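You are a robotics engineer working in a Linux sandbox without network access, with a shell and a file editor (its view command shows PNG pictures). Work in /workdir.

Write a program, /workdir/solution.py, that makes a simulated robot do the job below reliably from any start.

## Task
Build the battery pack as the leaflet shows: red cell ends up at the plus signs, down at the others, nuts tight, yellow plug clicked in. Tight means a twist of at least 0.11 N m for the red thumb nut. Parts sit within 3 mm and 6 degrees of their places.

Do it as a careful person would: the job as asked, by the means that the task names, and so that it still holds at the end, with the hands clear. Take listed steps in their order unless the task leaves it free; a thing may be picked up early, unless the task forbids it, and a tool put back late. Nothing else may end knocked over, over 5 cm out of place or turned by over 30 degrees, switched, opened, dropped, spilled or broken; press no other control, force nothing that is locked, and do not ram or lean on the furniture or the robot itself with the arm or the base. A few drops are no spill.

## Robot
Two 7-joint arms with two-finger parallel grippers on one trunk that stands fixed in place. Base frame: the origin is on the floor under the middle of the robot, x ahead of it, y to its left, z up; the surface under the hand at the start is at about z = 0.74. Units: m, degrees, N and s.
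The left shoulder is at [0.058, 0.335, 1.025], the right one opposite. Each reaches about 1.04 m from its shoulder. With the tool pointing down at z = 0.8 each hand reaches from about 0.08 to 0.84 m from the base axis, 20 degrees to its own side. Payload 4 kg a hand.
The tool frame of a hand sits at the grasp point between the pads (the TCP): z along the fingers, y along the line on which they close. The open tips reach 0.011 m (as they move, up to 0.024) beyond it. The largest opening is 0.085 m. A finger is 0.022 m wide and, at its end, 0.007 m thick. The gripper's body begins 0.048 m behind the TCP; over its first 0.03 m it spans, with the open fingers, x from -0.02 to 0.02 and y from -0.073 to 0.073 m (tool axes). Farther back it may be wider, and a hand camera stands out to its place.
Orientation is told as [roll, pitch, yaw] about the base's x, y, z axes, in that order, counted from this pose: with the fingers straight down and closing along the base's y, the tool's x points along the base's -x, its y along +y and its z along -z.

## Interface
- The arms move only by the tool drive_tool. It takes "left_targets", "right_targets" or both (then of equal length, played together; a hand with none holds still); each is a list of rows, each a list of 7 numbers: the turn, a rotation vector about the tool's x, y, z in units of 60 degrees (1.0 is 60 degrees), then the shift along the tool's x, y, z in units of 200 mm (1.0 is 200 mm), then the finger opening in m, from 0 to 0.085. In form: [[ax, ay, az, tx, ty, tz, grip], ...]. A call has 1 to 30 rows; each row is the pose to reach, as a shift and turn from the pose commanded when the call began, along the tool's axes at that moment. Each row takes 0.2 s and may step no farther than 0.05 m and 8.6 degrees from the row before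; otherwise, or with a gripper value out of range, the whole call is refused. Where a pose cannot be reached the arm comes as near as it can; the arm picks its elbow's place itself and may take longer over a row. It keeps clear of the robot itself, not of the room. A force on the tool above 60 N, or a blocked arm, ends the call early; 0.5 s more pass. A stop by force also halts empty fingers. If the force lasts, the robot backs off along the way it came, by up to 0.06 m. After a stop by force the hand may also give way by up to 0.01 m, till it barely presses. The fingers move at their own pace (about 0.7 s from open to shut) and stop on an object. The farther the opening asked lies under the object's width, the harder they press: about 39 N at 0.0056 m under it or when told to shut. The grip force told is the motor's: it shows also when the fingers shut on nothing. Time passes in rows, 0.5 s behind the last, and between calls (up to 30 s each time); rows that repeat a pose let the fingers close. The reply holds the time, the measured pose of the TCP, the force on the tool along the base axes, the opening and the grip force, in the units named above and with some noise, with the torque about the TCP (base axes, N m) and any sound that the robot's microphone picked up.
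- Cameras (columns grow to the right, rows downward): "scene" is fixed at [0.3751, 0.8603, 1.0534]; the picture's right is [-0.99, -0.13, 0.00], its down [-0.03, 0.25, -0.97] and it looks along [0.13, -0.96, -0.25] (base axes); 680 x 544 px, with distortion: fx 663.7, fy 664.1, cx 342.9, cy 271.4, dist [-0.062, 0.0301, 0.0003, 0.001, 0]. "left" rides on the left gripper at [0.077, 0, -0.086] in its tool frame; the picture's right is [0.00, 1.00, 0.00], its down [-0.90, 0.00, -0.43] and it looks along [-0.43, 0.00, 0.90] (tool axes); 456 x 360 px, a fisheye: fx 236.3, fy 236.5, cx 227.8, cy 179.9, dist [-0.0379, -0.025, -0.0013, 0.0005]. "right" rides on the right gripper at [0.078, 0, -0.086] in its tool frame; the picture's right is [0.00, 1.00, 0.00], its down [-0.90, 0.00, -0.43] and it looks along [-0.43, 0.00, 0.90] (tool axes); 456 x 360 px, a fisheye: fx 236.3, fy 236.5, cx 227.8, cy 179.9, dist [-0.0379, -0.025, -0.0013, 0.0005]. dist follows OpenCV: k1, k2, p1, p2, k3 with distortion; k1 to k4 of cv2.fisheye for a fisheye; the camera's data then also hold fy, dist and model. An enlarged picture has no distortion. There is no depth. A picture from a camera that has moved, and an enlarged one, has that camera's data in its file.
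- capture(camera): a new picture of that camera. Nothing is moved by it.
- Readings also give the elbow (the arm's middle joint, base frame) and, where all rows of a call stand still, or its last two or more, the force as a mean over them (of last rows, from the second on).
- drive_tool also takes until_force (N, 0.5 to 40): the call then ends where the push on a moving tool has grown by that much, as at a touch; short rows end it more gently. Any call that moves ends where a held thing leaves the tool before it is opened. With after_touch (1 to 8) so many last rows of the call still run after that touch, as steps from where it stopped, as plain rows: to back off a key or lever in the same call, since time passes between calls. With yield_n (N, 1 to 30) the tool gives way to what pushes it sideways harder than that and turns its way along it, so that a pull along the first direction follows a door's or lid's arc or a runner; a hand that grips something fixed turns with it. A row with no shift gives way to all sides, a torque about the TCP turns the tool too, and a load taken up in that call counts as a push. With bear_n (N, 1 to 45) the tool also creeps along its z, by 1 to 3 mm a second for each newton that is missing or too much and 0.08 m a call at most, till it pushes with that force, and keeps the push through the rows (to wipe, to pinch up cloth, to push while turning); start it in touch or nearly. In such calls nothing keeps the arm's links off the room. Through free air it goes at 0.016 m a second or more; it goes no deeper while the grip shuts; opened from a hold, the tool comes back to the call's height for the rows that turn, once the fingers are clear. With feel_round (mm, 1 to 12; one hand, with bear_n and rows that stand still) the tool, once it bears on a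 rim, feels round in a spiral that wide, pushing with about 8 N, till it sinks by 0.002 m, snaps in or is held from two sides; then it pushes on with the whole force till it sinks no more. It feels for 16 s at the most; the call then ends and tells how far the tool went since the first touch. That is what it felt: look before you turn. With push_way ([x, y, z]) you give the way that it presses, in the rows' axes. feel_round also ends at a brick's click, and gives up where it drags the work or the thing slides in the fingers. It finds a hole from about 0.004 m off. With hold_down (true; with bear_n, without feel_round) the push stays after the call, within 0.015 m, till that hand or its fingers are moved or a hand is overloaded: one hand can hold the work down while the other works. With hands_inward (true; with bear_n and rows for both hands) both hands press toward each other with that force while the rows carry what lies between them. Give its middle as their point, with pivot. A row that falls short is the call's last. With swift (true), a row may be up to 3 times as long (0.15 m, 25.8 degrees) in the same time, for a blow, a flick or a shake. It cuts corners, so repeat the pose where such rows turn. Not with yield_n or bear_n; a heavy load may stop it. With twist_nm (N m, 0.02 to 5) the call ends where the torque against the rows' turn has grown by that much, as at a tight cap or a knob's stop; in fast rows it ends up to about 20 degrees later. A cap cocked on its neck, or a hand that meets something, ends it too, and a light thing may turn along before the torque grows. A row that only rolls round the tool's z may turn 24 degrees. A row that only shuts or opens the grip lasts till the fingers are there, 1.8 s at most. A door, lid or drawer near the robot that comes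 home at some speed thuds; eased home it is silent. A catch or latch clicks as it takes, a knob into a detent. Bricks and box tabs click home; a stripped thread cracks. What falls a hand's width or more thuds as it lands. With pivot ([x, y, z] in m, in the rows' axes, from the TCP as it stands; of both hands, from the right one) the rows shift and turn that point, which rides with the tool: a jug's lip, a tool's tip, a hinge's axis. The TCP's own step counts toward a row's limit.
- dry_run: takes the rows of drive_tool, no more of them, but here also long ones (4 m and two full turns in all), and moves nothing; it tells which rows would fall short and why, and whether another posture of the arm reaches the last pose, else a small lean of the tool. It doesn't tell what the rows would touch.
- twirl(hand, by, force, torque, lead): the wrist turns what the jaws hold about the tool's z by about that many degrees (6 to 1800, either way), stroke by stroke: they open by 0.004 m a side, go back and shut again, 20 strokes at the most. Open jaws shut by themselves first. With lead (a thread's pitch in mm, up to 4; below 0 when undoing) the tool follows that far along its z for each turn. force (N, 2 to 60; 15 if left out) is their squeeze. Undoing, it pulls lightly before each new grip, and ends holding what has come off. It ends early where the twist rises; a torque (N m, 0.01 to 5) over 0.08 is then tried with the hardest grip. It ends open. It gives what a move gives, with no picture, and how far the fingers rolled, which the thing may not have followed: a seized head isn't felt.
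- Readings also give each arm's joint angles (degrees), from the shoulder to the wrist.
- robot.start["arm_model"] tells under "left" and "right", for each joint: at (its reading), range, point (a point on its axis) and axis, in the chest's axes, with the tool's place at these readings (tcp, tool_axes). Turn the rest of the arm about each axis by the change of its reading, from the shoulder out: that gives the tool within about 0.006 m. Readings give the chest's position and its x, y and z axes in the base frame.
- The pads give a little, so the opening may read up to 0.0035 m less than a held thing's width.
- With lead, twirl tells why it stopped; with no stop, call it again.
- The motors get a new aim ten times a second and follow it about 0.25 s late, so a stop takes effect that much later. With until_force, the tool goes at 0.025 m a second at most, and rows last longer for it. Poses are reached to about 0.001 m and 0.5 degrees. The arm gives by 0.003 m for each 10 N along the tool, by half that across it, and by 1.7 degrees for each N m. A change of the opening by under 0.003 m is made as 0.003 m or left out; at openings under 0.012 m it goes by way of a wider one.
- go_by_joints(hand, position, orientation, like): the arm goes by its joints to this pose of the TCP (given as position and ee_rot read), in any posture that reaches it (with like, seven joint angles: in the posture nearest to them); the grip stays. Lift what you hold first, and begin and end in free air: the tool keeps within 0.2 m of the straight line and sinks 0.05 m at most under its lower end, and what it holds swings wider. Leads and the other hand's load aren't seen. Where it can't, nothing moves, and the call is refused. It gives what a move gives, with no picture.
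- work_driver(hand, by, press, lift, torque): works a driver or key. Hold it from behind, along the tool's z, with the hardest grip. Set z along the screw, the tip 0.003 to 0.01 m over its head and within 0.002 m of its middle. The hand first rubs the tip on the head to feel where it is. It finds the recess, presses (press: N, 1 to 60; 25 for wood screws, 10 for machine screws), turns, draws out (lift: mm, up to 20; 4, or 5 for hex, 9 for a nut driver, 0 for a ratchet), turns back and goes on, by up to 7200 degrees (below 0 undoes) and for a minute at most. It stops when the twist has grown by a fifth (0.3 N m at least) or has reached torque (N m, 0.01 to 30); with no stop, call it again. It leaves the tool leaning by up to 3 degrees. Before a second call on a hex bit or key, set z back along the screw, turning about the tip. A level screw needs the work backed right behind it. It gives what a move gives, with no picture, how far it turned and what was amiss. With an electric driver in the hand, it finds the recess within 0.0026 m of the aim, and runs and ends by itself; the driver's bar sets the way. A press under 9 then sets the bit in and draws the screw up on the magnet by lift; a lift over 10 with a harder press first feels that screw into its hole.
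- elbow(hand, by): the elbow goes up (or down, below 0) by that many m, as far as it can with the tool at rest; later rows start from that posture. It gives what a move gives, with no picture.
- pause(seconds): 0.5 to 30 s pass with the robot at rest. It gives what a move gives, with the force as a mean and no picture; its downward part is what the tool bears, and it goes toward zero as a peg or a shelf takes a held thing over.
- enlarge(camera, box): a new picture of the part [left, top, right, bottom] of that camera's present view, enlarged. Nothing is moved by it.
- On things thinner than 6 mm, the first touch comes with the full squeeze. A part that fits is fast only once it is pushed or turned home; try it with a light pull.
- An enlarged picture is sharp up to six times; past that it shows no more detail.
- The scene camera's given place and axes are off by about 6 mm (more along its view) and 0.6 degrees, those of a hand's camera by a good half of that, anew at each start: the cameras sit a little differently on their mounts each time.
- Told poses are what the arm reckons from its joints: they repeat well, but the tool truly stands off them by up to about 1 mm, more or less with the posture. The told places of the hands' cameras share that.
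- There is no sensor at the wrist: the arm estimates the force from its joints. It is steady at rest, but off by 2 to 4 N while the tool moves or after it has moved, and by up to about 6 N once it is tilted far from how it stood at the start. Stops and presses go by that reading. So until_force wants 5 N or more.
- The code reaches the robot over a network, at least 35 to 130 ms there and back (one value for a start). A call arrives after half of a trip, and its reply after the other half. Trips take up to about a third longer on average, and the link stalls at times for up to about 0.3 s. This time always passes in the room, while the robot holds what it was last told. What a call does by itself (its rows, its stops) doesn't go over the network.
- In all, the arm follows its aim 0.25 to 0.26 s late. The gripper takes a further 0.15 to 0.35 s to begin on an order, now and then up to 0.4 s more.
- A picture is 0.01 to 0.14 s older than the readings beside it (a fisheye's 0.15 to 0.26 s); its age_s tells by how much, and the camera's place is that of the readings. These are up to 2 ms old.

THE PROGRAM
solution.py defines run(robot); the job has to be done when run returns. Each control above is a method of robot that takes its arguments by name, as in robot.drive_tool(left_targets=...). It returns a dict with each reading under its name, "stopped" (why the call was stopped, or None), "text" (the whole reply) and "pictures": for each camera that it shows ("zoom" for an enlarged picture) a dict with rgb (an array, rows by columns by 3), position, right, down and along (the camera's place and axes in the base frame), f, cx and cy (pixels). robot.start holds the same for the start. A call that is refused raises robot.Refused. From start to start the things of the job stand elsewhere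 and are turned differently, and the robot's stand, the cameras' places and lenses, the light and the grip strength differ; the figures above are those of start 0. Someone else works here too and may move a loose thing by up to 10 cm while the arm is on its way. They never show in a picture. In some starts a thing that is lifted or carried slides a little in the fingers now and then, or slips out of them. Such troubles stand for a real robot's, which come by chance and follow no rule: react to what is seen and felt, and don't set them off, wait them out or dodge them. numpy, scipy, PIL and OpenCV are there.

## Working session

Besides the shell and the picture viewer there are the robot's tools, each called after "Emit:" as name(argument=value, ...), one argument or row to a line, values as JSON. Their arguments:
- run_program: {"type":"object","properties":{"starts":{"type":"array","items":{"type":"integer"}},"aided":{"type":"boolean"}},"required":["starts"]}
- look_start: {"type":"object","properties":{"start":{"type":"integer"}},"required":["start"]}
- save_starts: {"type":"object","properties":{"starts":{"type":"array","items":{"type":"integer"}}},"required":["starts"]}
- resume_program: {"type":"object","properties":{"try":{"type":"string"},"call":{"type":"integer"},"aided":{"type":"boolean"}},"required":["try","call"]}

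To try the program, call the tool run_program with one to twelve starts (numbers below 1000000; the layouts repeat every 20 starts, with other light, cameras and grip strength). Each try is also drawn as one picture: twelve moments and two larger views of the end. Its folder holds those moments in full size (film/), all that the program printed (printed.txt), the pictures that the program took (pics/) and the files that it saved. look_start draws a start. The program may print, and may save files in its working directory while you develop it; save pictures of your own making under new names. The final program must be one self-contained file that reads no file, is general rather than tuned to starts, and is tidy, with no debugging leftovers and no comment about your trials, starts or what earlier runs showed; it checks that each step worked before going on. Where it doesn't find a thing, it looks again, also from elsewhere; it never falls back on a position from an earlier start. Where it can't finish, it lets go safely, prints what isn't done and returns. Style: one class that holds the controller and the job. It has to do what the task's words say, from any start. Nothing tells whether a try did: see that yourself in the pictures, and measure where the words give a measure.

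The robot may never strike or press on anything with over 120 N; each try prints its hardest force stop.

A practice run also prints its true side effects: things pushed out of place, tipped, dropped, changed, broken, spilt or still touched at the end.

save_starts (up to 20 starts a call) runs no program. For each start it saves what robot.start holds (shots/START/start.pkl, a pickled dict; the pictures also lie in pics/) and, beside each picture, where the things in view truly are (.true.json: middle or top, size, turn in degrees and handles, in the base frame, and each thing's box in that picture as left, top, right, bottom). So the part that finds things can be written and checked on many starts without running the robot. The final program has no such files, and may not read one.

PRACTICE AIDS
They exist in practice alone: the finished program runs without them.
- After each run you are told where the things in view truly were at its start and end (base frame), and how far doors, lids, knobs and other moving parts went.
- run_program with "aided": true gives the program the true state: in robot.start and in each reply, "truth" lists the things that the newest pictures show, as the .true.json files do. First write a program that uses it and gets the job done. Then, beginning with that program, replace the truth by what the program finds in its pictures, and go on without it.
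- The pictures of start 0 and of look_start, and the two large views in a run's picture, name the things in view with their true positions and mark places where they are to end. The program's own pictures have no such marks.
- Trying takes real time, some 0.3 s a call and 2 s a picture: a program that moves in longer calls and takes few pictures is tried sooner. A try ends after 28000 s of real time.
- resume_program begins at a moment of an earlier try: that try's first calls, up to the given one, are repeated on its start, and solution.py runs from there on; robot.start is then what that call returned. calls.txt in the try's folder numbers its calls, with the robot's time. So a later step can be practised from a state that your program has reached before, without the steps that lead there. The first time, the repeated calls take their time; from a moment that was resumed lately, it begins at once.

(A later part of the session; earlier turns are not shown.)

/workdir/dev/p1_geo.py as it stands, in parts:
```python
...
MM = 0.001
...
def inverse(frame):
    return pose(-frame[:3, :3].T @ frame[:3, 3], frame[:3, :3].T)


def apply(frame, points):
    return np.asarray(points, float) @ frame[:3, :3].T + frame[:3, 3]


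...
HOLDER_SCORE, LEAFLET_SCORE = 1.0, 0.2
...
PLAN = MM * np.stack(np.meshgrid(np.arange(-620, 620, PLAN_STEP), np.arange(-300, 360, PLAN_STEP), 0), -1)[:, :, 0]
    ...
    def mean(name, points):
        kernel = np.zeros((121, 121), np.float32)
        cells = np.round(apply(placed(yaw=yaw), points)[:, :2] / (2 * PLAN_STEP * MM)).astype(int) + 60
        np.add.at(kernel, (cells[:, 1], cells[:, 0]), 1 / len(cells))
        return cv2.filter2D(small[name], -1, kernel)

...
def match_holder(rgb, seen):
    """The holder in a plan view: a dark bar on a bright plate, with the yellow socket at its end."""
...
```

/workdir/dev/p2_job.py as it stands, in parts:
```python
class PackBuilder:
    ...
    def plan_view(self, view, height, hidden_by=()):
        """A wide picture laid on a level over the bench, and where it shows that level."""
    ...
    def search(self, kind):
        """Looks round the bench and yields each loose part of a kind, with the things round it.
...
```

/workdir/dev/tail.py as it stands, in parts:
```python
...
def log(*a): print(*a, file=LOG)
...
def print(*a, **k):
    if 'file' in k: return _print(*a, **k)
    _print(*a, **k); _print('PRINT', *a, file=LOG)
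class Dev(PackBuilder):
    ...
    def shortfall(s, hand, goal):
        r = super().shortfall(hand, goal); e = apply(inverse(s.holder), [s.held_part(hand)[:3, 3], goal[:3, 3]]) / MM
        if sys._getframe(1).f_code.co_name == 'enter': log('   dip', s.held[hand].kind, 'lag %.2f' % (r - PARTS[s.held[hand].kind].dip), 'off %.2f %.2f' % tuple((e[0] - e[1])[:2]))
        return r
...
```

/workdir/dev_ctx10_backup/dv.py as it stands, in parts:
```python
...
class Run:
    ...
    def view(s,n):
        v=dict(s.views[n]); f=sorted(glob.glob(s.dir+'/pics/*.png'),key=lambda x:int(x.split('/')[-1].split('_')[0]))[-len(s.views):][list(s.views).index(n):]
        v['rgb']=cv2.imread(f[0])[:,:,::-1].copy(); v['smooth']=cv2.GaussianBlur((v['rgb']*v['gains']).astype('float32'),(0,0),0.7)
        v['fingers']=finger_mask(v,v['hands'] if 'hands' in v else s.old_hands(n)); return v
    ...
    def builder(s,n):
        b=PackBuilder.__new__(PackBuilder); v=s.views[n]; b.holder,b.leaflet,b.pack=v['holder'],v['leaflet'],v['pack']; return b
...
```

```bash
cd /workdir && python3 dev/t_tw.py 032 all; grep -h "tighten" runs/032_start1509/log.txt | cut -c1-330
```

```text
12
0 dz [-1.2 -1.1 -0.9 -0.3  1.   1.5  1.6] xy [0.8 2.  2.5]
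1 dz [-0.9 -0.1  0.9  1.   1.5  2.7  2.8] xy [0.6 1.5 1.7]
2 dz [-0.7 -0.2  1.   1.5  1.6  2.7  3.5] xy [1.  2.2 2.3]
total [2149.   2149.44 2150.1  2162.   2168.5  2187.75 2213.15 2217.  ]
032:1511 92.0 l dz-1.2 xy0.9 r450 s4 tilt0.5 | dz+0.8 xy0.5 r450 s4 tilt0.3 | dz+0.2 xy0.2 r450 s4 tilt0.4 | dz+1.1 xy0.3 r450 s4 tilt1.3 | dz+1.3 xy1.0 r362 s5 tilt1.3T
032:1500 92.0 r dz-1.0 xy0.5 r450 s4 tilt0.9 | dz+1.1 xy0.5 r450 s4 tilt0.6 | dz+1.0 xy0.7 r450 s4 tilt1.0 | dz+0.6 xy0.9 r450 s4 tilt1.1 | dz+0.7 xy0.8 r393 s4 tilt1.3T
032:1512 92.0 r dz-0.9 xy1.5 r450 s4 tilt0.3 | dz+1.0 xy0.8 r450 s4 tilt0.4 | dz+1.6 xy1.5 r450 s4 tilt0.8 | dz+1.8 xy1.3 r450 s4 tilt0.8 | dz+2.2 xy0.6 r351 s4 tilt0.7T
032:1517 -92.0 l dz-0.2 xy0.8 r450 s4 tilt0.6 | dz-0.9 xy0.8 r450 s4 tilt0.6 | dz-0.7 xy1.3 r450 s4 tilt1.0 | dz+0.7 xy1.9 r450 s4 tilt0.5 | dz+0.9 xy1.1 r386 s6 tilt0.4T
032:1500 -92.0 l dz-0.8 xy1.3 r450 s4 tilt0.6 | dz+2.8 xy0.1 r450 s4 tilt0.4 | dz+1.7 xy1.0 r450 s4 tilt0.4 | dz+1.2 xy0.5 r450 s4 tilt0.9 | dz+2.4 xy0.8 r417 s5 tilt1.1T
032:1509 92.0 r dz-0.8 xy0.4 r450 s4 tilt0.5 | dz+1.1 xy0.6 r450 s4 tilt0.2 | dz+1.5 xy1.0 r450 s4 tilt0.2 | dz+1.3 xy1.1 r450 s4 tilt0.6 | dz+1.6 xy1.2 r370 s4 tilt0.9T
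032:1511 -92.0 l dz-0.4 xy1.1 r450 s4 tilt0.6 | dz+0.5 xy0.7 r450 s4 tilt0.5 | dz+0.9 xy0.9 r450 s4 tilt0.7 | dz+0.7 xy1.0 r450 s4 tilt1.1 | dz+0.5 xy1.1 r386 s6 tilt1.2T
032:1517 92.0 r dz+0.2 xy0.3 r450 s4 tilt0.6 | dz+1.0 xy1.3 r450 s4 tilt0.8 | dz+1.5 xy0.6 r450 s4 tilt0.4 | dz+1.6 xy0.2 r450 s4 tilt0.5 | dz+2.0 xy0.5 r410 s4 tilt0.7T
032:1509 -92.0 l dz+0.9 xy2.5 r450 s4 tilt1.4 | dz+2.7 xy1.7 r450 s4 tilt1.6 | dz+3.5 xy2.3 r450 s4 tilt1.8 | dz+1.9 xy1.4 r450 s4 tilt1.5 | dz+2.6 xy0.9 r363 s5 tilt1.5T
032:1512 -92.0 l dz+1.4 xy0.8 r450 s4 tilt0.2 | dz+1.0 xy0.2 r450 s4 tilt0.2 | dz+1.1 xy1.1 r450 s4 tilt0.4 | dz+1.7 xy1.2 r450 s4 tilt0.9 | dz+3.1 xy0.5 r367 s5 tilt0.7T
032:1503 -92.0 l dz+1.4 xy0.2 r450 s4 tilt0.2 | dz+1.5 xy0.5 r450 s4 tilt0.4 | dz+1.6 xy2.2 r450 s4 tilt1.1 | dz+2.1 xy0.6 r450 s4 tilt0.1 | dz+2.9 xy1.1 r362 s5 tilt0.5T
032:1503 92.0 l dz+1.6 xy0.4 r450 s4 tilt0.5 | dz+1.6 xy0.4 r450 s4 tilt0.6 | dz+2.0 xy0.5 r450 s4 tilt1.1 | dz+2.5 xy0.6 r450 s4 tilt1.7 | dz+2.8 xy0.6 r349 s5 tilt1.7T
168 t337 tighten l 0 [722.9  57.7 844.7] [-1.3, -0.4, 29.9] F [1.8, -0.4, 0.4] T [-0.03, 0.18, 0.08] o24.5 J(20 71 -16 22 14 87 125) ['fingers rolled: 450.0', 'strokes: 4']
169 t338 set_fingers<tighten l 1 [722.9  57.7 844.7] [-1.3, -0.4, 29.9] F [1.6, -0.4, 0.4] T [-0.02, 0.14, 0.07] o24.5 J(20 71 -16 22 14 87 125) 
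170 t339 settle<tighten l 2 [723.9  57.1 845.8] [-0.7, -0.4, 29.9] F [1.0, -0.2, -0.7] T [-0.01, 0.04, 0.01] o24.5 J(20 72 -15 18 15 89 125) 
171 t382 tighten l 0 [724.1  57.9 845.5] [-1.2, 1.1, 119.7] F [1.2, 0.7, 1.4] T [-0.1, 0.08, 0.13] o24.5 J(22 70 -4 23 4 86 37) ['fingers rolled: 450.0', 'strokes: 4']
172 t415 tighten l 0 [723.2  57.7 845.3] [-1.4, -1.1, 30.1] F [1.5, -0.4, 0.3] T [0.12, 0.18, 0.07] o24.5 J(20 70 -14 24 13 85 124) ['fingers rolled: 450.0', 'strokes: 4']
173 t416 set_fingers<tighten l 1 [723.2  57.7 845.4] [-1.4, -1.1, 30.1] F [1.6, -0.4, 0.5] T [0.12, 0.18, 0.08] o24.5 J(20 70 -14 24 13 85 124) 
174 t417 settle<tighten l 2 [724.5  56.7 842.9] [-0.9, -0.6, 30.1] F [3.3, -0.6, 1.4] T [0.08, 0.41, 0.05] o24.5 J(20 72 -14 20 13 88 125) 
175 t418 settle<tighten l 2 [724.6  56.7 843.4] [-0.9, -0.7, 30.1] F [3.0, -0.6, 1.1] T [0.09, 0.37, 0.06] o24.5 J(20 72 -14 20 13 88 125) 
176 t460 tighten l 0 [723.9  56.1 842.7] [-1.0, 1.1, 119.8] F [1.3, -0.3, 0.0] T [0.06, 0.23, 0.05] o24.5 J(22 70 -3 22 3 86 37) ['fingers rolled: 450.0', 'strokes: 4']
177 t501 tighten l 0 [724.5  56.1 842.6] [-0.1, 1.5, 159.2] F [1.3, -1.8, 1.2] T [0.21, 0.11, -0.05] o23.6 J(22 71 1 22 -0 86 -1) ['fingers rolled: 363.0', 'strokes: 5', 'stopped: the twist at the wrist rose to the torque asked for']
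178 t503 set_fingers<tighten l 1 [724.5  56.  842.6] [-0.1, 1.5, 159.1] F [1.3, -1.6, 1.1] T [0.18, 0.1, -0.04] o29.6 J(22 71 1 22 -0 86 -1) 
275 t718 tighten r 0 [ 703.4 -125.7  843. ] [-0.4, -0.3, 150.2] F [3.1, 2.5, -1.9] T [-0.52, 0.52, -0.07] o24.8 J(21 61 11 43 -10 77 -43) ['fingers rolled: 450.0', 'strokes: 4']
276 t719 set_fingers<tighten r 1 [ 703.4 -125.7  843. ] [-0.4, -0.3, 150.2] F [3.1, 2.5, -1.7] T [-0.53, 0.51, -0.07] o24.8 J(21 61 11 43 -10 77 -43) 
277 t720 settle<tighten r 2 [ 702.5 -125.9  845. ] [-0.1, 0.1, 150.2] F [4.0, 1.7, -1.6] T [-0.39, 0.73, -0.16] o24.8 J(21 61 11 43 -10 76 -43) 
278 t754 tighten r 0 [ 702.5 -125.4  843.9] [0.0, -0.2, 60.0] F [2.5, 0.2, -1.0] T [-0.37, 0.37, -0.03] o24.8 J(25 62 24 44 -22 78 -128) ['fingers rolled: 450.0', 'strokes: 4']
279 t796 tighten r 0 [ 702.6 -124.8  843.3] [0.2, -0.1, 150.2] F [3.8, 2.9, -1.6] T [-0.57, 0.47, -0.17] o24.8 J(20 62 7 42 -6 77 -45) ['fingers rolled: 450.0', 'strokes: 4']
280 t797 set_fingers<tighten r 1 [ 702.6 -124.8  843.3] [0.2, -0.1, 150.2] F [4.1, 2.8, -1.7] T [-0.57, 0.5, -0.17] o24.8 J(20 62 7 42 -6 77 -45) 
281 t798 settle<tighten r 2 [ 703.1 -126.3  842.3] [-0.2, 0.2, 150.2] F [4.0, 3.4, -1.0] T [-0.56, 0.52, -0.12] o24.8 J(20 61 7 43 -6 76 -45) 
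282 t831 tighten r 0 [ 701.9 -125.4  842.1] [-0.5, -0.4, 60.0] F [0.7, 0.5, -1.3] T [-0.2, 0.2, 0.04] o24.8 J(25 61 23 45 -21 76 -129) ['fingers rolled: 450.0', 'strokes: 4']
283 t873 tighten r 0 [ 701.8 -125.5  841.6] [-0.5, -0.7, 41.7] F [2.9, 0.7, 0.1] T [-0.08, 0.48, 0.07] o24.5 J(26 61 26 46 -23 76 -146) ['fingers rolled: 370.0', 'strokes: 4', 'stopped: the twist at the wrist rose to the torque asked for']
284 t874 set_fingers<tighten r 1 [ 701.8 -125.5  841.6] [-0.5, -0.7, 41.7] F [2.9, 0.6, 0.1] T [-0.08, 0.47, 0.05] o30.4 J(26 61 26 46 -23 76 -146) 
```

```bash
cd /workdir && grep -n "PRINT" -B12 runs/032_start1512/log.txt | cut -c1-260 | head -90
```

```text
1-1 t5 travel<park l 20 [ 379.7  429.9 1000.5] [-0.1, 0.0, 119.8] F [2.6, -2.4, 1.2] T [0.29, 0.41, 0.06] o85.1 J(-42 8 -28 107 4 65 73) 
2-2 t6 unwind l 0 [ 379.8  430.  1000.2] [0.0, 0.0, 119.9] F [2.0, -2.0, 1.2] T [0.25, 0.3, 0.09] o85.1 J(-39 8 -24 108 4 65 74) 
3-3 t10 travel<park r 20 [ 380.  -430.1 1000.3] [-0.1, 0.2, -119.9] F [-0.2, 0.5, 0.9] T [0.25, 0.12, 0.26] o85.1 J(-38 8 -23 107 3 65 74) 
4-4 t11 unwind r 0 [ 380.  -430.1 1000.2] [-0.1, 0.2, -119.9] F [-0.2, 0.6, 0.9] T [0.25, 0.12, 0.27] o85.1 J(-38 8 -23 107 3 65 74) 
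5-5 t16 travel<find_holder r 22 [ 461.1  -29.9 1027.9] [-0.2, -15.0, -0.3] F [-1.0, 0.1, 0.4] T [0.25, -0.06, -0.03] o85.1 J(10 28 -51 87 36 70 112) 
6-7 t19 travel<study_front r 10 [478.  229.3 980.1] [-0.1, -27.0, -5.8] F [-0.4, -0.4, 0.1] T [0.38, 0.06, 0.21] o85.1 J(53 54 -34 45 54 83 95) 
7-10 t22 travel<study_front r 9 [ 622.7  197.3 1009.8] [0.3, -27.5, 14.0] F [-1.2, 0.5, -0.9] T [0.32, 0.07, 0.04] o85.1 J(39 57 -42 35 55 76 131) 
8-13 t26 travel<study_front r 11 [650.1 296.8 960.1] [12.6, -38.6, 7.2] F [-2.0, 0.2, 0.2] T [0.23, -0.04, 0.1] o85.1 J(43 64 -39 36 63 56 118) 
9:PRINT Trouble: the signs or the leaflet weren't made out.
--
319-   fit examine nut [223] x7 q 0.77 [609.82 261.87 742.89 | -1.0 -0.5 -19.4] d [0.01 -0.63 2.25 | -0.9 -0.7 -0.5]
320-224 t571 travel<free_spot<relay<fetch l 21 [614.7 -32.5 983.8] [-1.3, -2.6, -0.3] F [0.5, -1.5, 1.7] T [0.3, -0.03, 0.05] o85.1 J(25 55 -31 35 26 91 138) 
321-PICK nut [609.82 261.87 742.89 | 0.0 0.0 -19.4] left cost 0.0 [0.00 0.00 27.50 | 0.0 0.0 90.0]
322-226 t576 travel<pick<relay<fetch l 19 [609.8 261.8 820. ] [-0.1, -0.2, 70.4] F [-0.1, -3.1, 3.7] T [0.58, -0.01, 0.02] o25.9 J(-1 47 -15 81 14 54 92) 
323-   fit pick nut [227] x1 q 0.89 [609.55 261.91 741.54 | 0.4 0.2 -19.4] d [-0.27 -0.05 -1.35 | 0.3 0.2 0.0]
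324-228 t578 close_on<pick<relay<fetch l 7 [609.2 261.6 788.5] [-0.1, -0.1, 70.4] F [0.4, -2.5, 3.3] T [0.43, 0.06, 0.07] o25.9 J(-1 50 -14 82 14 50 92) 
325-229 t579 settle<close_on<pick<relay<fetch l 2 [609.4 261.6 789.1] [-0.1, -0.2, 70.4] F [0.4, -2.5, 3.3] T [0.39, 0.04, 0.04] o25.9 J(-1 50 -14 82 14 50 92) 
326-   settled 0.35 mm 0.33 deg
327-230 t581 close_on<pick<relay<fetch l 6 [609.4 261.5 768.2] [0.1, 0.1, 70.8] F [0.3, -3.1, 3.3] T [0.46, 0.07, 0.0] o25.9 J(-1 52 -14 82 15 48 91) 
328-231 t582 set_fingers<take_hold<close_on<pic l 1 [609.6 261.4 769.4] [0.1, 0.1, 70.8] F [1.5, -2.2, 2.9] T [0.32, 0.24, -0.01] o0.0 J(-1 52 -14 82 15 48 91) 
329-232 t583 set_fingers<take_hold<close_on<pic l 1 [609.6 261.4 769.4] [0.1, 0.1, 70.8] F [1.5, -2.2, 2.9] T [0.33, 0.23, 0.0] o25.9 J(-1 52 -14 82 15 48 91) 
330-233 t584 take_hold<close_on<pick<relay<fetc l 2 [609.9 262.  809.3] [0.1, 0.1, 70.8] F [-0.1, -0.3, 0.8] T [0.16, 0.01, 0.09] o25.9 J(-1 48 -15 81 14 53 92) 
331:PRINT Trouble: the left hand missed the nut.
--
456-297 t724 tighten r 0 [ 689.7 -124.6  843. ] [-0.1, 0.3, 149.9] F [-1.7, 1.9, 0.0] T [-0.02, -0.16, 0.03] o24.3 J(20 59 5 48 -4 73 -46) ['fingers rolled: 450.0', 'strokes: 4']
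457-298 t725 set_fingers<tighten r 1 [ 689.6 -124.6  843. ] [-0.1, 0.3, 149.9] F [-1.7, 1.9, -0.1] T [-0.02, -0.15, 0.04] o24.3 J(20 59 5 48 -4 73 -46) 
458-299 t726 settle<tighten r 2 [ 688.4 -122.9  845.3] [-0.1, 0.3, 149.9] F [-0.5, -1.0, 0.7] T [0.28, 0.11, 0.03] o24.3 J(20 58 5 48 -4 73 -46) 
459-   settled 0.73 mm 0.32 deg
460-300 t760 tighten r 0 [ 688.  -123.7  843.9] [-0.2, -0.3, 60.1] F [0.3, -1.4, 0.8] T [0.35, 0.33, 0.06] o24.3 J(26 59 23 49 -21 74 -128) ['fingers rolled: 450.0', 'strokes: 4']
461-301 t804 tighten r 0 [ 687.3 -123.5  843.5] [-0.3, 0.7, 149.9] F [0.2, -1.6, 1.7] T [0.35, 0.29, 0.12] o24.3 J(20 58 6 50 -5 72 -46) ['fingers rolled: 450.0', 'strokes: 4']
462-302 t837 tighten r 0 [ 687.6 -124.   842.7] [-0.8, 0.0, 59.7] F [-0.3, -1.5, 0.1] T [0.57, -0.07, 0.2] o24.3 J(27 59 24 50 -21 74 -128) ['fingers rolled: 450.0', 'strokes: 4']
463-303 t876 tighten r 0 [ 688.2 -123.5  842.4] [-0.6, 0.4, 65.3] F [-0.8, -0.4, -0.4] T [0.23, 0.05, 0.02] o24.3 J(27 59 23 49 -20 74 -124) ['fingers rolled: 351.0', 'strokes: 4', 'stopped: the twist at the wrist rose to the torque asked for']
464-304 t877 set_fingers<tighten r 1 [ 688.1 -123.5  842.4] [-0.6, 0.4, 65.3] F [-0.9, -0.3, -0.5] T [0.23, 0.03, 0.02] o30.4 J(27 59 23 49 -20 74 -124) 
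465-305 t880 lift r 9 [ 687.4 -123.7  887.2] [-0.7, 0.4, 65.3] F [-0.5, -0.3, 0.1] T [0.13, 0.27, 0.0] o30.4 J(26 57 24 45 -19 80 -124) 
466-   fit find_at_seat nut [306] x1 q 0.95 [687.72 -124.07 812.18 | -0.9 -0.6 -84.8] d [0.52 -1.21 -0.45 | -0.2 -0.9 -0.3]
467-   seated True
468:PRINT The pack is built.
```

```bash
cd /workdir && ls runs/032_start1512/pics | head -8; grep -n "def match_holder" -B2 -A28 dev/p1_geo.py; grep -n "def match\b\|def best_match\|def match(" -A25 dev/p1_geo.py | head -60; sed -n 9,16p runs/032_start1512/log.txt | cut -c1-200; sed -n 332,345p runs/032_start1512/log.txt | cut -c1-200; cat dev/dv.py
```

```text
000_left.json
000_left.png
000_right.json
000_right.png
000_scene.json
000_scene.png
008_right.json
008_right.png
682-
683-
684:def match_holder(rgb, seen):
685-    """The holder in a plan view: a dark bar on a bright plate, with the yellow socket at its end."""
686-    def score(mean):
687-        contrast = mean("light", plate) - mean("light", bar)
688-        return (contrast + 2 * mean("yellow", socket) - 4 * mean("blue", bar)) * (mean("seen", bar) > 0.95)
689-
690-    bar, socket = block((-100, 100), (-12, 12), (0, 0), 3), block((110, 126), (-10, 10), (0, 0), 3)
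691-    plate = np.vstack([block((-135, 135), (25 * side, 31 * side), (0, 0), 3) for side in (-1, 1)]
692-                      + [block((-135, -113), (-22, 22), (0, 0), 3)])
693-    layers = {"light": np.log(rgb.mean(2) + 8), "seen": seen, "yellow": likeness(rgb, "yellow"),
694-              "blue": likeness(rgb, "blue")}
695-    return best_match(layers, range(-20, 21, 2), score)
696-
697-
698-def match_leaflet(plans):
699-    """The middle of the leaflet's foot, from the blue cover in its drawings. Each has a plan view of its own."""
700-    def score(mean):
701-        blue = np.prod([mean("side view", flank)] + [mean("top view", end) for end in ends], axis=0)
702-        return np.cbrt(blue) - mean("top view", blank)
703-
704-    flank = apply(placed(-105, 29, 0, -12), block((-60, 60), (-6, 6), (0, 0), 3))
705-    ends = [block((x - 9, x + 9), (6, 43), (0, 0), 3) for x in (41, 155)]
706-    blank = np.vstack([block((62, 130), (17, 32), (0, 0), 3), block((-25, 8), (6, 43), (0, 0), 3)])
707-    layers = {name: np.maximum(np.log((rgb[..., 2] + 8) / (rgb[..., :2].max(2) + 8)), 0) * (seen & (PLAN[..., 1] > 0))
708-              for name, (rgb, seen) in plans.items()}
709-    return best_match(layers, range(-24, 25, 2), score)
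710-
711-
712-def match_frame(rgb, seen):
663:def best_match(layers, yaws, score):
664-    """Slides and turns a pattern over plan-view layers; gives its best place in the plan and its score.
665-
666-    score(mean) rates the pattern, where mean(layer, points) is a layer's mean at the pattern's points.
667-    """
668-    def mean(name, points):
669-        kernel = np.zeros((121, 121), np.float32)
670-        cells = np.round(apply(placed(yaw=yaw), points)[:, :2] / (2 * PLAN_STEP * MM)).astype(int) + 60
671-        np.add.at(kernel, (cells[:, 1], cells[:, 0]), 1 / len(cells))
672-        return cv2.filter2D(small[name], -1, kernel)
673-
674-    small = {name: cv2.GaussianBlur(layer.astype(np.float32), (0, 0), 0.8)[::2, ::2] for name, layer in layers.items()}
675-    best = (None, -np.inf)
676-    for yaw in yaws:
677-        scores = score(mean)
678-        row, column = np.unravel_index(scores.argmax(), scores.shape)
679-        if scores[row, column] > best[1]:
680-            best = pose(PLAN[2 * row, 2 * column], turn(yaw * Z)), scores[row, column]
681-    return best
682-
683-
684-def match_holder(rgb, seen):
685-    """The holder in a plan view: a dark bar on a bright plate, with the yellow socket at its end."""
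686-    def score(mean):
687-        contrast = mean("light", plate) - mean("light", bar)
688-        return (contrast + 2 * mean("yellow", socket) - 4 * mean("blue", bar)) * (mean("seen", bar) > 0.95)
PRINT Trouble: the signs or the leaflet weren't made out.
16 t31 travel<find_holder r 15 [ 460.5  -29.7 1029.8] [0.2, -14.9, 0.0] F [-1.3, -0.7, -1.0] T [0.47, -0.18, 0.14] o85.1 J(10 27 -51 87 36 70 113) 
18 t34 travel<study_front r 8 [623.2 -33.1 979.7] [-0.3, -27.0, 3.9] F [-1.3, -0.1, -1.5] T [0.23, -0.26, 0.05] o85.1 J(10 39 -43 80 52 56 117) 
21 t40 travel<calibrate r 24 [672.7 -64.6 963.2] [2.3, 1.0, -83.8] F [-2.2, -0.2, -0.5] T [0.45, -0.25, 0.08] o85.1 J(16 56 -28 36 23 89 64) 
24 t43 travel<calibrate r 7 [680.4 -32.1 858.5] [0.5, 0.0, -84.7] F [-0.3, -0.2, 0.6] T [0.35, 0.06, 0.04] o85.1 J(19 65 -26 35 24 82 61) 
26 t46 travel<calibrate r 16 [ 690.7 -123.1  858.5] [0.0, 0.0, -84.5] F [-1.1, -0.9, 0.9] T [0.42, 0.02, 0.24] o85.1 J(9 61 -28 45 25 78 67) 
28 t49 travel<calibrate r 8 [645.1 -76.7 863.5] [19.8, -1.8, -84.8] F [-2.4, -1.1, 2.0] T [0.34, -0.06, 0.13] o85.1 J(16 45 -20 82 36 43 43) 
30 t55 travel<calibrate r 25 [639.  -76.4 870.7] [-0.3, 0.1, -174.4] F [-0.3, -0.6, -0.4] T [0.13, 0.13, 0.23] o85.1 J(21 53 -6 56 5 71 -21) 
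234 t587 travel<search<fetch l 9 [ 596.6  226.7 1023.5] [-0.2, 0.2, 89.9] F [0.6, -1.9, 1.8] T [0.35, 0.01, -0.03] o25.9 J(4 34 -12 64 7 82 75) 
   spot nut 235 ['[567.55 86.18 740.64 | 0.0 0.0 92.7]', '[563.75 128.99 740.64 | 0.0 0.0 94.4]', '[560.11 172.02 740.64 | 0.0 0.0 98.2]', '[625.51 198.76 740.64 | 0.0 0.0 63.0]', '[556.08 215.93 740.
236 t589 travel<look<examine<search<fetch l 10 [552.2 127.7 863.6] [0.2, 0.0, 110.0] F [1.1, -2.3, 3.4] T [0.45, 0.13, 0.05] o85.1 J(18 40 -8 83 6 57 43) 
   spot nut 237 ['[568.48 90.31 740.64 | 0.0 0.0 94.2]', '[564.26 135.42 740.64 | -0.0 0.0 -84.5]', '[626.01 199.67 740.64 | 0.0 0.0 68.6]', '[560.05 180.36 740.64 | 0.0 0.0 97.2]']
   fit examine nut [238] x7 q 0.15 [565.09 86.22 743.37 | -14.6 14.4 93.0] d [-3.83 3.68 2.73 | 0.6 18.3 -0.4]
240 t592 travel<look<examine<search<fetch l 7 [577.2  66.8 863.7] [0.2, 0.0, 110.0] F [0.5, -0.5, 2.4] T [0.26, -0.05, -0.01] o85.1 J(23 46 -8 71 6 63 39) 
   fit fit_fallen nut [239] x120 q 0.40 [562.79 94.97 663.34 | -17.2 -18.1 -88.9] d [5.06 5.33 -77.30 | 34.2 -0.4 172.3]
   fit fit_fallen nut [239, 242] x1 q 0.23 [562.92 93.34 663.56 | -25.7 -23.4 -80.0] d [1.58 0.14 -0.42 | -0.4 -9.4 7.9]
   fit fit_fallen nut [239, 242] x1 q 0.29 [562.74 92.96 656.88 | -25.0 -30.4 -89.9] d [4.37 0.03 -6.01 | 3.4 -34.5 -2.9]
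   fit fit_fallen nut [239, 242] x1 q 0.23 [563.76 100.80 689.81 | 40.1 50.1 -83.3] d [-10.57 0.83 24.35 | -5.4 36.3 -2.5]
   fit fit_fallen nut [239] x120 q 0.65 [571.36 92.93 706.22 | 67.1 -60.5 -62.8] d [2.40 -40.92 9.57 | -4.7 -175.1 -8.1]
   fit fit_fallen nut [239, 242] x1 q 0.22 [572.98 88.70 738.84 | 70.2 -65.3 -60.3] d [6.03 32.30 2.12 | 5.3 -0.9 1.1]
   fit fit_fallen nut [239, 242] x1 q 0.19 [571.90 90.30 709.89 | 71.0 -61.3 -64.3] d [2.69 3.05 -0.10 | -2.6 -0.6 -0.1]
   fit fit_fallen nut [239, 242] x1 q 0.30 [571.93 92.48 708.99 | 74.9 -62.9 -66.2] d [0.46 1.52 -0.63 | -4.8 -2.1 -0.1]
import sys,glob,pickle,cv2,numpy as np
sys.path.insert(0,'dev')
from mont import mont
exec(open('dev/p1_geo.py').read()+open('dev/p2_job.py').read())
np.set_printoptions(precision=2,suppress=True,linewidth=200)
def fmt(T): return '[%s | %s]' % (' '.join('%.2f' % v for v in T[:3, 3] / MM), ' '.join('%.1f' % v for v in rotation_of(T[:3, :3])))
class Run:
    def __init__(s,r):
        s.dir=glob.glob('runs/'+r.replace(':','_start')+('' if ':' in r else '*'))[0]; s.views,s.fits,s.states=pickle.load(open(s.dir+'/dev.pkl','rb'))
    def view(s,n):
        v=dict(s.views[n]); f=sorted(glob.glob(s.dir+'/pics/*.png'),key=lambda x:int(x.split('/')[-1].split('_')[0]))[-len(s.views):][list(s.views).index(n):]
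        v['rgb']=cv2.imread(f[0])[:,:,::-1].copy(); v['smooth']=cv2.GaussianBlur((v['rgb']*v['gains']).astype('float32'),(0,0),0.7)
        v['fingers']=finger_mask(v,v['hands'] if 'hands' in v else s.old_hands(n)); return v
    def old_hands(s,n):
        import re
        H={}
        for l in open(s.dir+'/log.txt'):
            m=re.match(r'(\d+) t\d+ \S+ (\w) \d+ \[(.*?)\] \[(.*?)\] F .* o([\d.]+) j4',l)
            if m and int(m[1])<=n: H[m[2]]=(pose(np.array(m[3].split(),float)*MM,Rotation.from_euler('xyz',eval(m[4]),degrees=True).as_matrix()@DOWN),float(m[5]))
        return list(H.values())
    def builder(s,n):
        b=PackBuilder.__new__(PackBuilder); v=s.views[n]; b.holder,b.leaflet,b.pack=v['holder'],v['leaflet'],v['pack']; return b
def show(rgb): return np.ascontiguousarray((255*np.clip(rgb/255.,0,1)**0.75).astype('uint8')[:,:,::-1])
def overlay(v,shape,T,text=''):
    im=show(v['rgb']*v['gains'])
    for P,N,c in outline(v,shape,T):
        px=project(v,apply(T,P)); e,ok=find_edges(v,px,N,c,3); good=ok&(np.abs(((px-e)*N).sum(1))<1.3)
        for q,g in zip(px,good): cv2.circle(im,tuple(np.round(q).astype(int)),1,(255,255,0) if g else (255,0,255),-1)
    cv2.drawContours(im,cv2.findContours(v['fingers'],cv2.RETR_LIST,cv2.CHAIN_APPROX_SIMPLE)[0],-1,(0,160,0),1)
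    cv2.putText(im,text,(4,16),0,0.5,(0,255,255),1); return im
if __name__=='__main__':
    r=Run(sys.argv[1]); ims=[]
    for n in map(int,sys.argv[2:]):
        F=[f for f in r.fits if n in f[2]]; v=r.view(n)
        if F:
            f=max(F,key=lambda f:f[-1][1]); ims.append(overlay(v,f[3],f[-1][0],'%d %s %s q%.2f'%(n,f[0],f[1],f[-1][1])))
        else:
            ims.append(show(v['rgb']*v['gains'])); cv2.putText(ims[-1],str(n),(4,16),0,0.5,(0,255,255),1)
    mont(ims,min(4,len(ims)),'dev/m.png',0.9)
```

```bash
cd /workdir && export OMP_NUM_THREADS=1 && python3 dev/dv.py 032:1512 6 8 17 19 && cat > dev/t_hs.py <<'EOF'
import sys; sys.path.insert(0,'dev')
from dv import *
from multiprocessing import Pool
import re
def one(d):
    try: r=Run(d[5:].replace('_start',':'))
    except Exception as e: return None
    L=open(d+'/log.txt').read()
    m=re.search(r'(\d+) t\d+ travel<find_holder',L)
    if not m or 'CAL' not in L: return None
    n=int(m[1])+1
    if n not in r.views or 'hands' not in r.views[n]: return None
    v=r.view(n); b=r.builder(n); true=r.views[max(r.views)]['holder']
    rgb,seen=b.plan_view(v,12); seen=seen&(apply(b.holder,PLAN)[...,0]<0.84)
    W=apply(inverse(true)@b.holder,PLAN)/MM
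    near=(np.abs(W[...,0])<150)&(np.abs(W[...,1])<45)
    core=(np.abs(W[...,0])<100)&(np.abs(W[...,1])<20)
    p,s=match_holder(rgb,seen&near); p2,s2=match_holder(rgb,seen&~core)
    return d[5:],s,s2,(b.holder@p2)[:2,3],true[:2,3]
if __name__=='__main__':
    R=[x for x in Pool(4).map(one,sorted(glob.glob('runs/0[23]*_start*'))) if x]
    print(len(R),HOLDER_SCORE)
    for x in sorted(R,key=lambda x:x[1]-x[2])[:15]: print(x[0],'%.2f %.2f'%x[1:3],x[3],x[4])
    print(np.percentile([x[1] for x in R],[0,5,50,100]),np.percentile([x[2] for x in R],[0,50,95,100]))
EOF
nproc; python3 dev/t_hs.py
```

```text
1multiprocessing.pool.RemoteTraceback: 
"""
Traceback (most recent call last):
  File "/workdir/dev/t_hs.py", line 13, in one
    v=r.view(n); b=r.builder(n); true=r.views[max(r.views)]['holder']
                                      ~~~~~~~~~~~~~~~~~~~~~^^^^^^^^^^
KeyError: 'holder'
"""

The above exception was the direct cause of the following exception:

Traceback (most recent call last):
  File "/workdir/dev/t_hs.py", line 21, in <module>
    R=[x for x in Pool(4).map(one,sorted(glob.glob('runs/0[23]*_start*'))) if x]
                  ~~~~~~~~~~~^^^^^^^^^^^^^^^^^^^^^^^^^^^^^^^^^^^^^^^^^^^^^
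KeyError: 'holder'
```

View /workdir/dev/m.png

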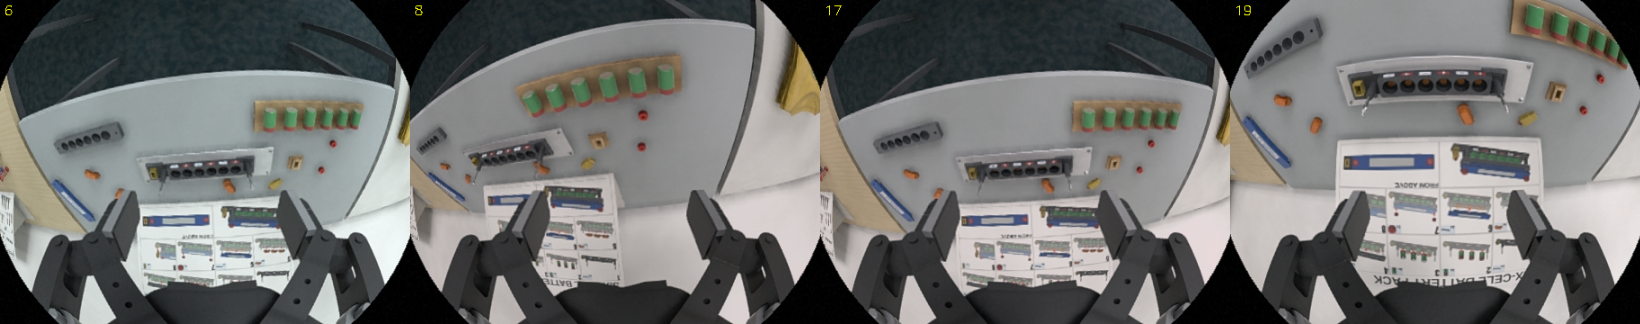

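```bash
cd /workdir && export OMP_NUM_THREADS=1 && sed -i "s/if n not in r.views or 'hands' not in r.views\[n\]: return None/if n not in r.views or 'hands' not in r.views[n] or 'holder' not in r.views[n]: return None/; s/true=r.views\[max(r.views)\]\['holder'\]/true=[x['holder'] for x in r.views.values() if 'holder' in x][:30][-1]/; s/Pool(4).map/map/" dev/t_hs.py && time python3 dev/t_hs.py; grep -n "def likeness" -A32 dev/p1_geo.py; grep -n "^PLAN\|^WORK_AREA\|^HOLDER_SCORE\|^BENCH" dev/p1_geo.py
```

```text
107 1.0
032_start1512 2.15 2.21 [0.54 0.22] [ 0.68 -0.03]
021_start809 3.00 2.30 [ 0.52 -0.4 ] [ 0.71 -0.03]
026_start1109 2.97 2.26 [ 0.51 -0.41] [ 0.71 -0.03]
023_start909 2.97 2.25 [ 0.51 -0.4 ] [ 0.71 -0.03]
022_start909 3.00 2.25 [ 0.51 -0.4 ] [ 0.71 -0.03]
031_start1501 1.54 0.76 [0.77 0.05] [0.47 0.  ]
022_start906 2.78 1.99 [0.67 0.42] [0.58 0.06]
024_start1009 2.89 2.08 [0.76 0.25] [ 0.71 -0.03]
021_start812 2.91 2.07 [0.7  0.25] [ 0.68 -0.03]
026_start1112 2.93 2.06 [0.69 0.25] [ 0.68 -0.03]
026_start1114 3.00 2.10 [0.74 0.21] [ 0.64 -0.08]
028_start1212 2.97 2.06 [0.69 0.25] [ 0.68 -0.03]
024_start1012 2.97 2.06 [0.69 0.25] [ 0.68 -0.03]
032_start1509 2.96 2.03 [ 0.52 -0.41] [ 0.71 -0.03]
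022_start912 3.00 2.07 [0.69 0.25] [ 0.68 -0.03]
[1.54 2.93 3.16 3.34] [0.76 2.07 2.25 2.3 ]
505:def likeness(rgb, colour):
506-    """How much each pixel has the colour, from 0 to 1."""
507-    hsv = cv2.cvtColor(rgb.astype(np.float32), cv2.COLOR_RGB2HSV)
508-    hue, tolerance, least = HUES[colour]
509-    off = np.abs((hsv[..., 0] - hue + 180) % 360 - 180)
510-    saturation = hsv[..., 1] * hsv[..., 2] / (hsv[..., 2] + 10)
511-    return np.clip(2.5 - 2 * off / tolerance, 0, 1) * np.clip((saturation - least) / 0.17, 0, 1)
512-
513-
514-def finger_mask(view, hands):
515-    """Where a picture shows fingers or the shade right beside them. hands lists tool poses and openings."""
516-    mask = np.zeros(view["rgb"].shape[:2], np.uint8)
517-    for tool, opening in hands:
518-        for box in hand_boxes(opening - 1)[:4]:
519-            corners = apply(tool, block(*box))
520-            if apply(inverse(view["pose"]), corners)[:, 2].min() > 30 * MM:
521-                cv2.fillConvexPoly(mask, cv2.convexHull(np.round(project(view, corners)).astype(np.int32)), 255)
522-    return mask
523-
524-
525-def outline(view, shape, frame):
526-    """Points on the visible edges of a shape, with their outward directions in the picture, piece by piece."""
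527-    eye = apply(inverse(frame), view["pose"][:3, 3])
528-    pieces = []
529-    for cloud, look, facing in shape:
530-        sight = eye - cloud.mean(0)
531-        if facing is None or facing @ sight > 0.4 * np.linalg.norm(sight):
532-            pixels = project(view, apply(frame, cloud)).astype(np.float32)
533-            order = cv2.convexHull(pixels, returnPoints=False)[:, 0]
534-            pieces.append(SimpleNamespace(corners=cloud[order], hull=pixels[order], look=look,
535-                                          solid=facing is None, distance=np.linalg.norm(sight),
536-                                          extent=np.c_[cloud.min(0), cloud.max(0)] / MM))
537-    for piece in pieces:
118:BENCH_HEIGHT = 0.74
127:HOLDER_SCORE, LEAFLET_SCORE = 1.0, 0.2
148:BENCH_BRIGHTNESS = 110
284:PLAN_STEP = 1.5
285:PLAN = MM * np.stack(np.meshgrid(np.arange(-620, 620, PLAN_STEP), np.arange(-300, 360, PLAN_STEP), 0), -1)[:, :, 0]
287:WORK_AREA = (np.abs(PLAN[..., 0]) < 497 * MM) & (PLAN[..., 1] < 285 * MM)
real	1m29.663s
user	1m27.527s
sys	0m1.535s
```

```bash
cd /workdir && export OMP_NUM_THREADS=1 && cat dev/ed.py | head -30 && python3 - <<'EOF'
import sys; sys.path.insert(0,'dev')
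s=open('dev/p1_geo.py').read()
old='''        return (contrast + 2 * mean("yellow", socket) - 4 * mean("blue", bar)) * (mean("seen", bar) > 0.95)'''
new='''        return (contrast * (1 + 2 * mean("yellow", socket)) - 4 * mean("blue", bar)) * (mean("seen", bar) > 0.95)'''
assert old in s
open('dev/p1_geo.py','w').write(s.replace(old,new))
EOF
time python3 dev/t_hs.py
```

```text
def edit(path,*pairs):
    s=open(path).read()
    for old,new in zip(pairs[::2],pairs[1::2]):
        assert s.count(old)==1,(s.count(old),old)
        s=s.replace(old,new)
    open(path,'w').write(s)
def swap(path,start,end,new):
    s=open(path).read(); assert s.count(start)==1,start
    a=s.index(start); b=s.index(end,a); open(path,'w').write(s[:a]+new+s[b:])
G,J='dev/p1_geo.py','dev/p2_job.py'
107 1.0
032_start1512 2.19 1.20 [0.54 0.22] [ 0.68 -0.03]
031_start1501 1.61 0.61 [0.66 0.1 ] [0.47 0.  ]
024_start1012 2.95 1.51 [ 0.48 -0.4 ] [ 0.68 -0.03]
029_start1312 3.11 1.38 [ 0.49 -0.41] [ 0.68 -0.03]
030_start1409 2.91 1.12 [0.62 0.25] [ 0.71 -0.03]
026_start1109 2.95 1.10 [0.62 0.25] [ 0.71 -0.03]
021_start812 2.94 1.06 [ 0.49 -0.41] [ 0.68 -0.03]
023_start909 2.94 1.04 [0.61 0.25] [ 0.71 -0.03]
020_start709 2.90 0.98 [0.62 0.25] [ 0.71 -0.06]
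024_start1009 2.94 0.96 [0.52 0.37] [ 0.71 -0.03]
032_start1509 2.97 0.96 [0.62 0.25] [ 0.71 -0.03]
022_start909 3.03 1.02 [0.52 0.38] [ 0.71 -0.03]
021_start809 3.05 1.02 [0.62 0.25] [ 0.71 -0.03]
031_start1509 2.97 0.91 [0.62 0.25] [ 0.71 -0.03]
026_start1112 2.91 0.82 [0.44 0.09] [ 0.68 -0.03]
[1.61 2.94 3.61 4.07] [0.61 0.96 1.27 1.51]
real	1m31.426s
user	1m29.147s
sys	0m1.423s
```

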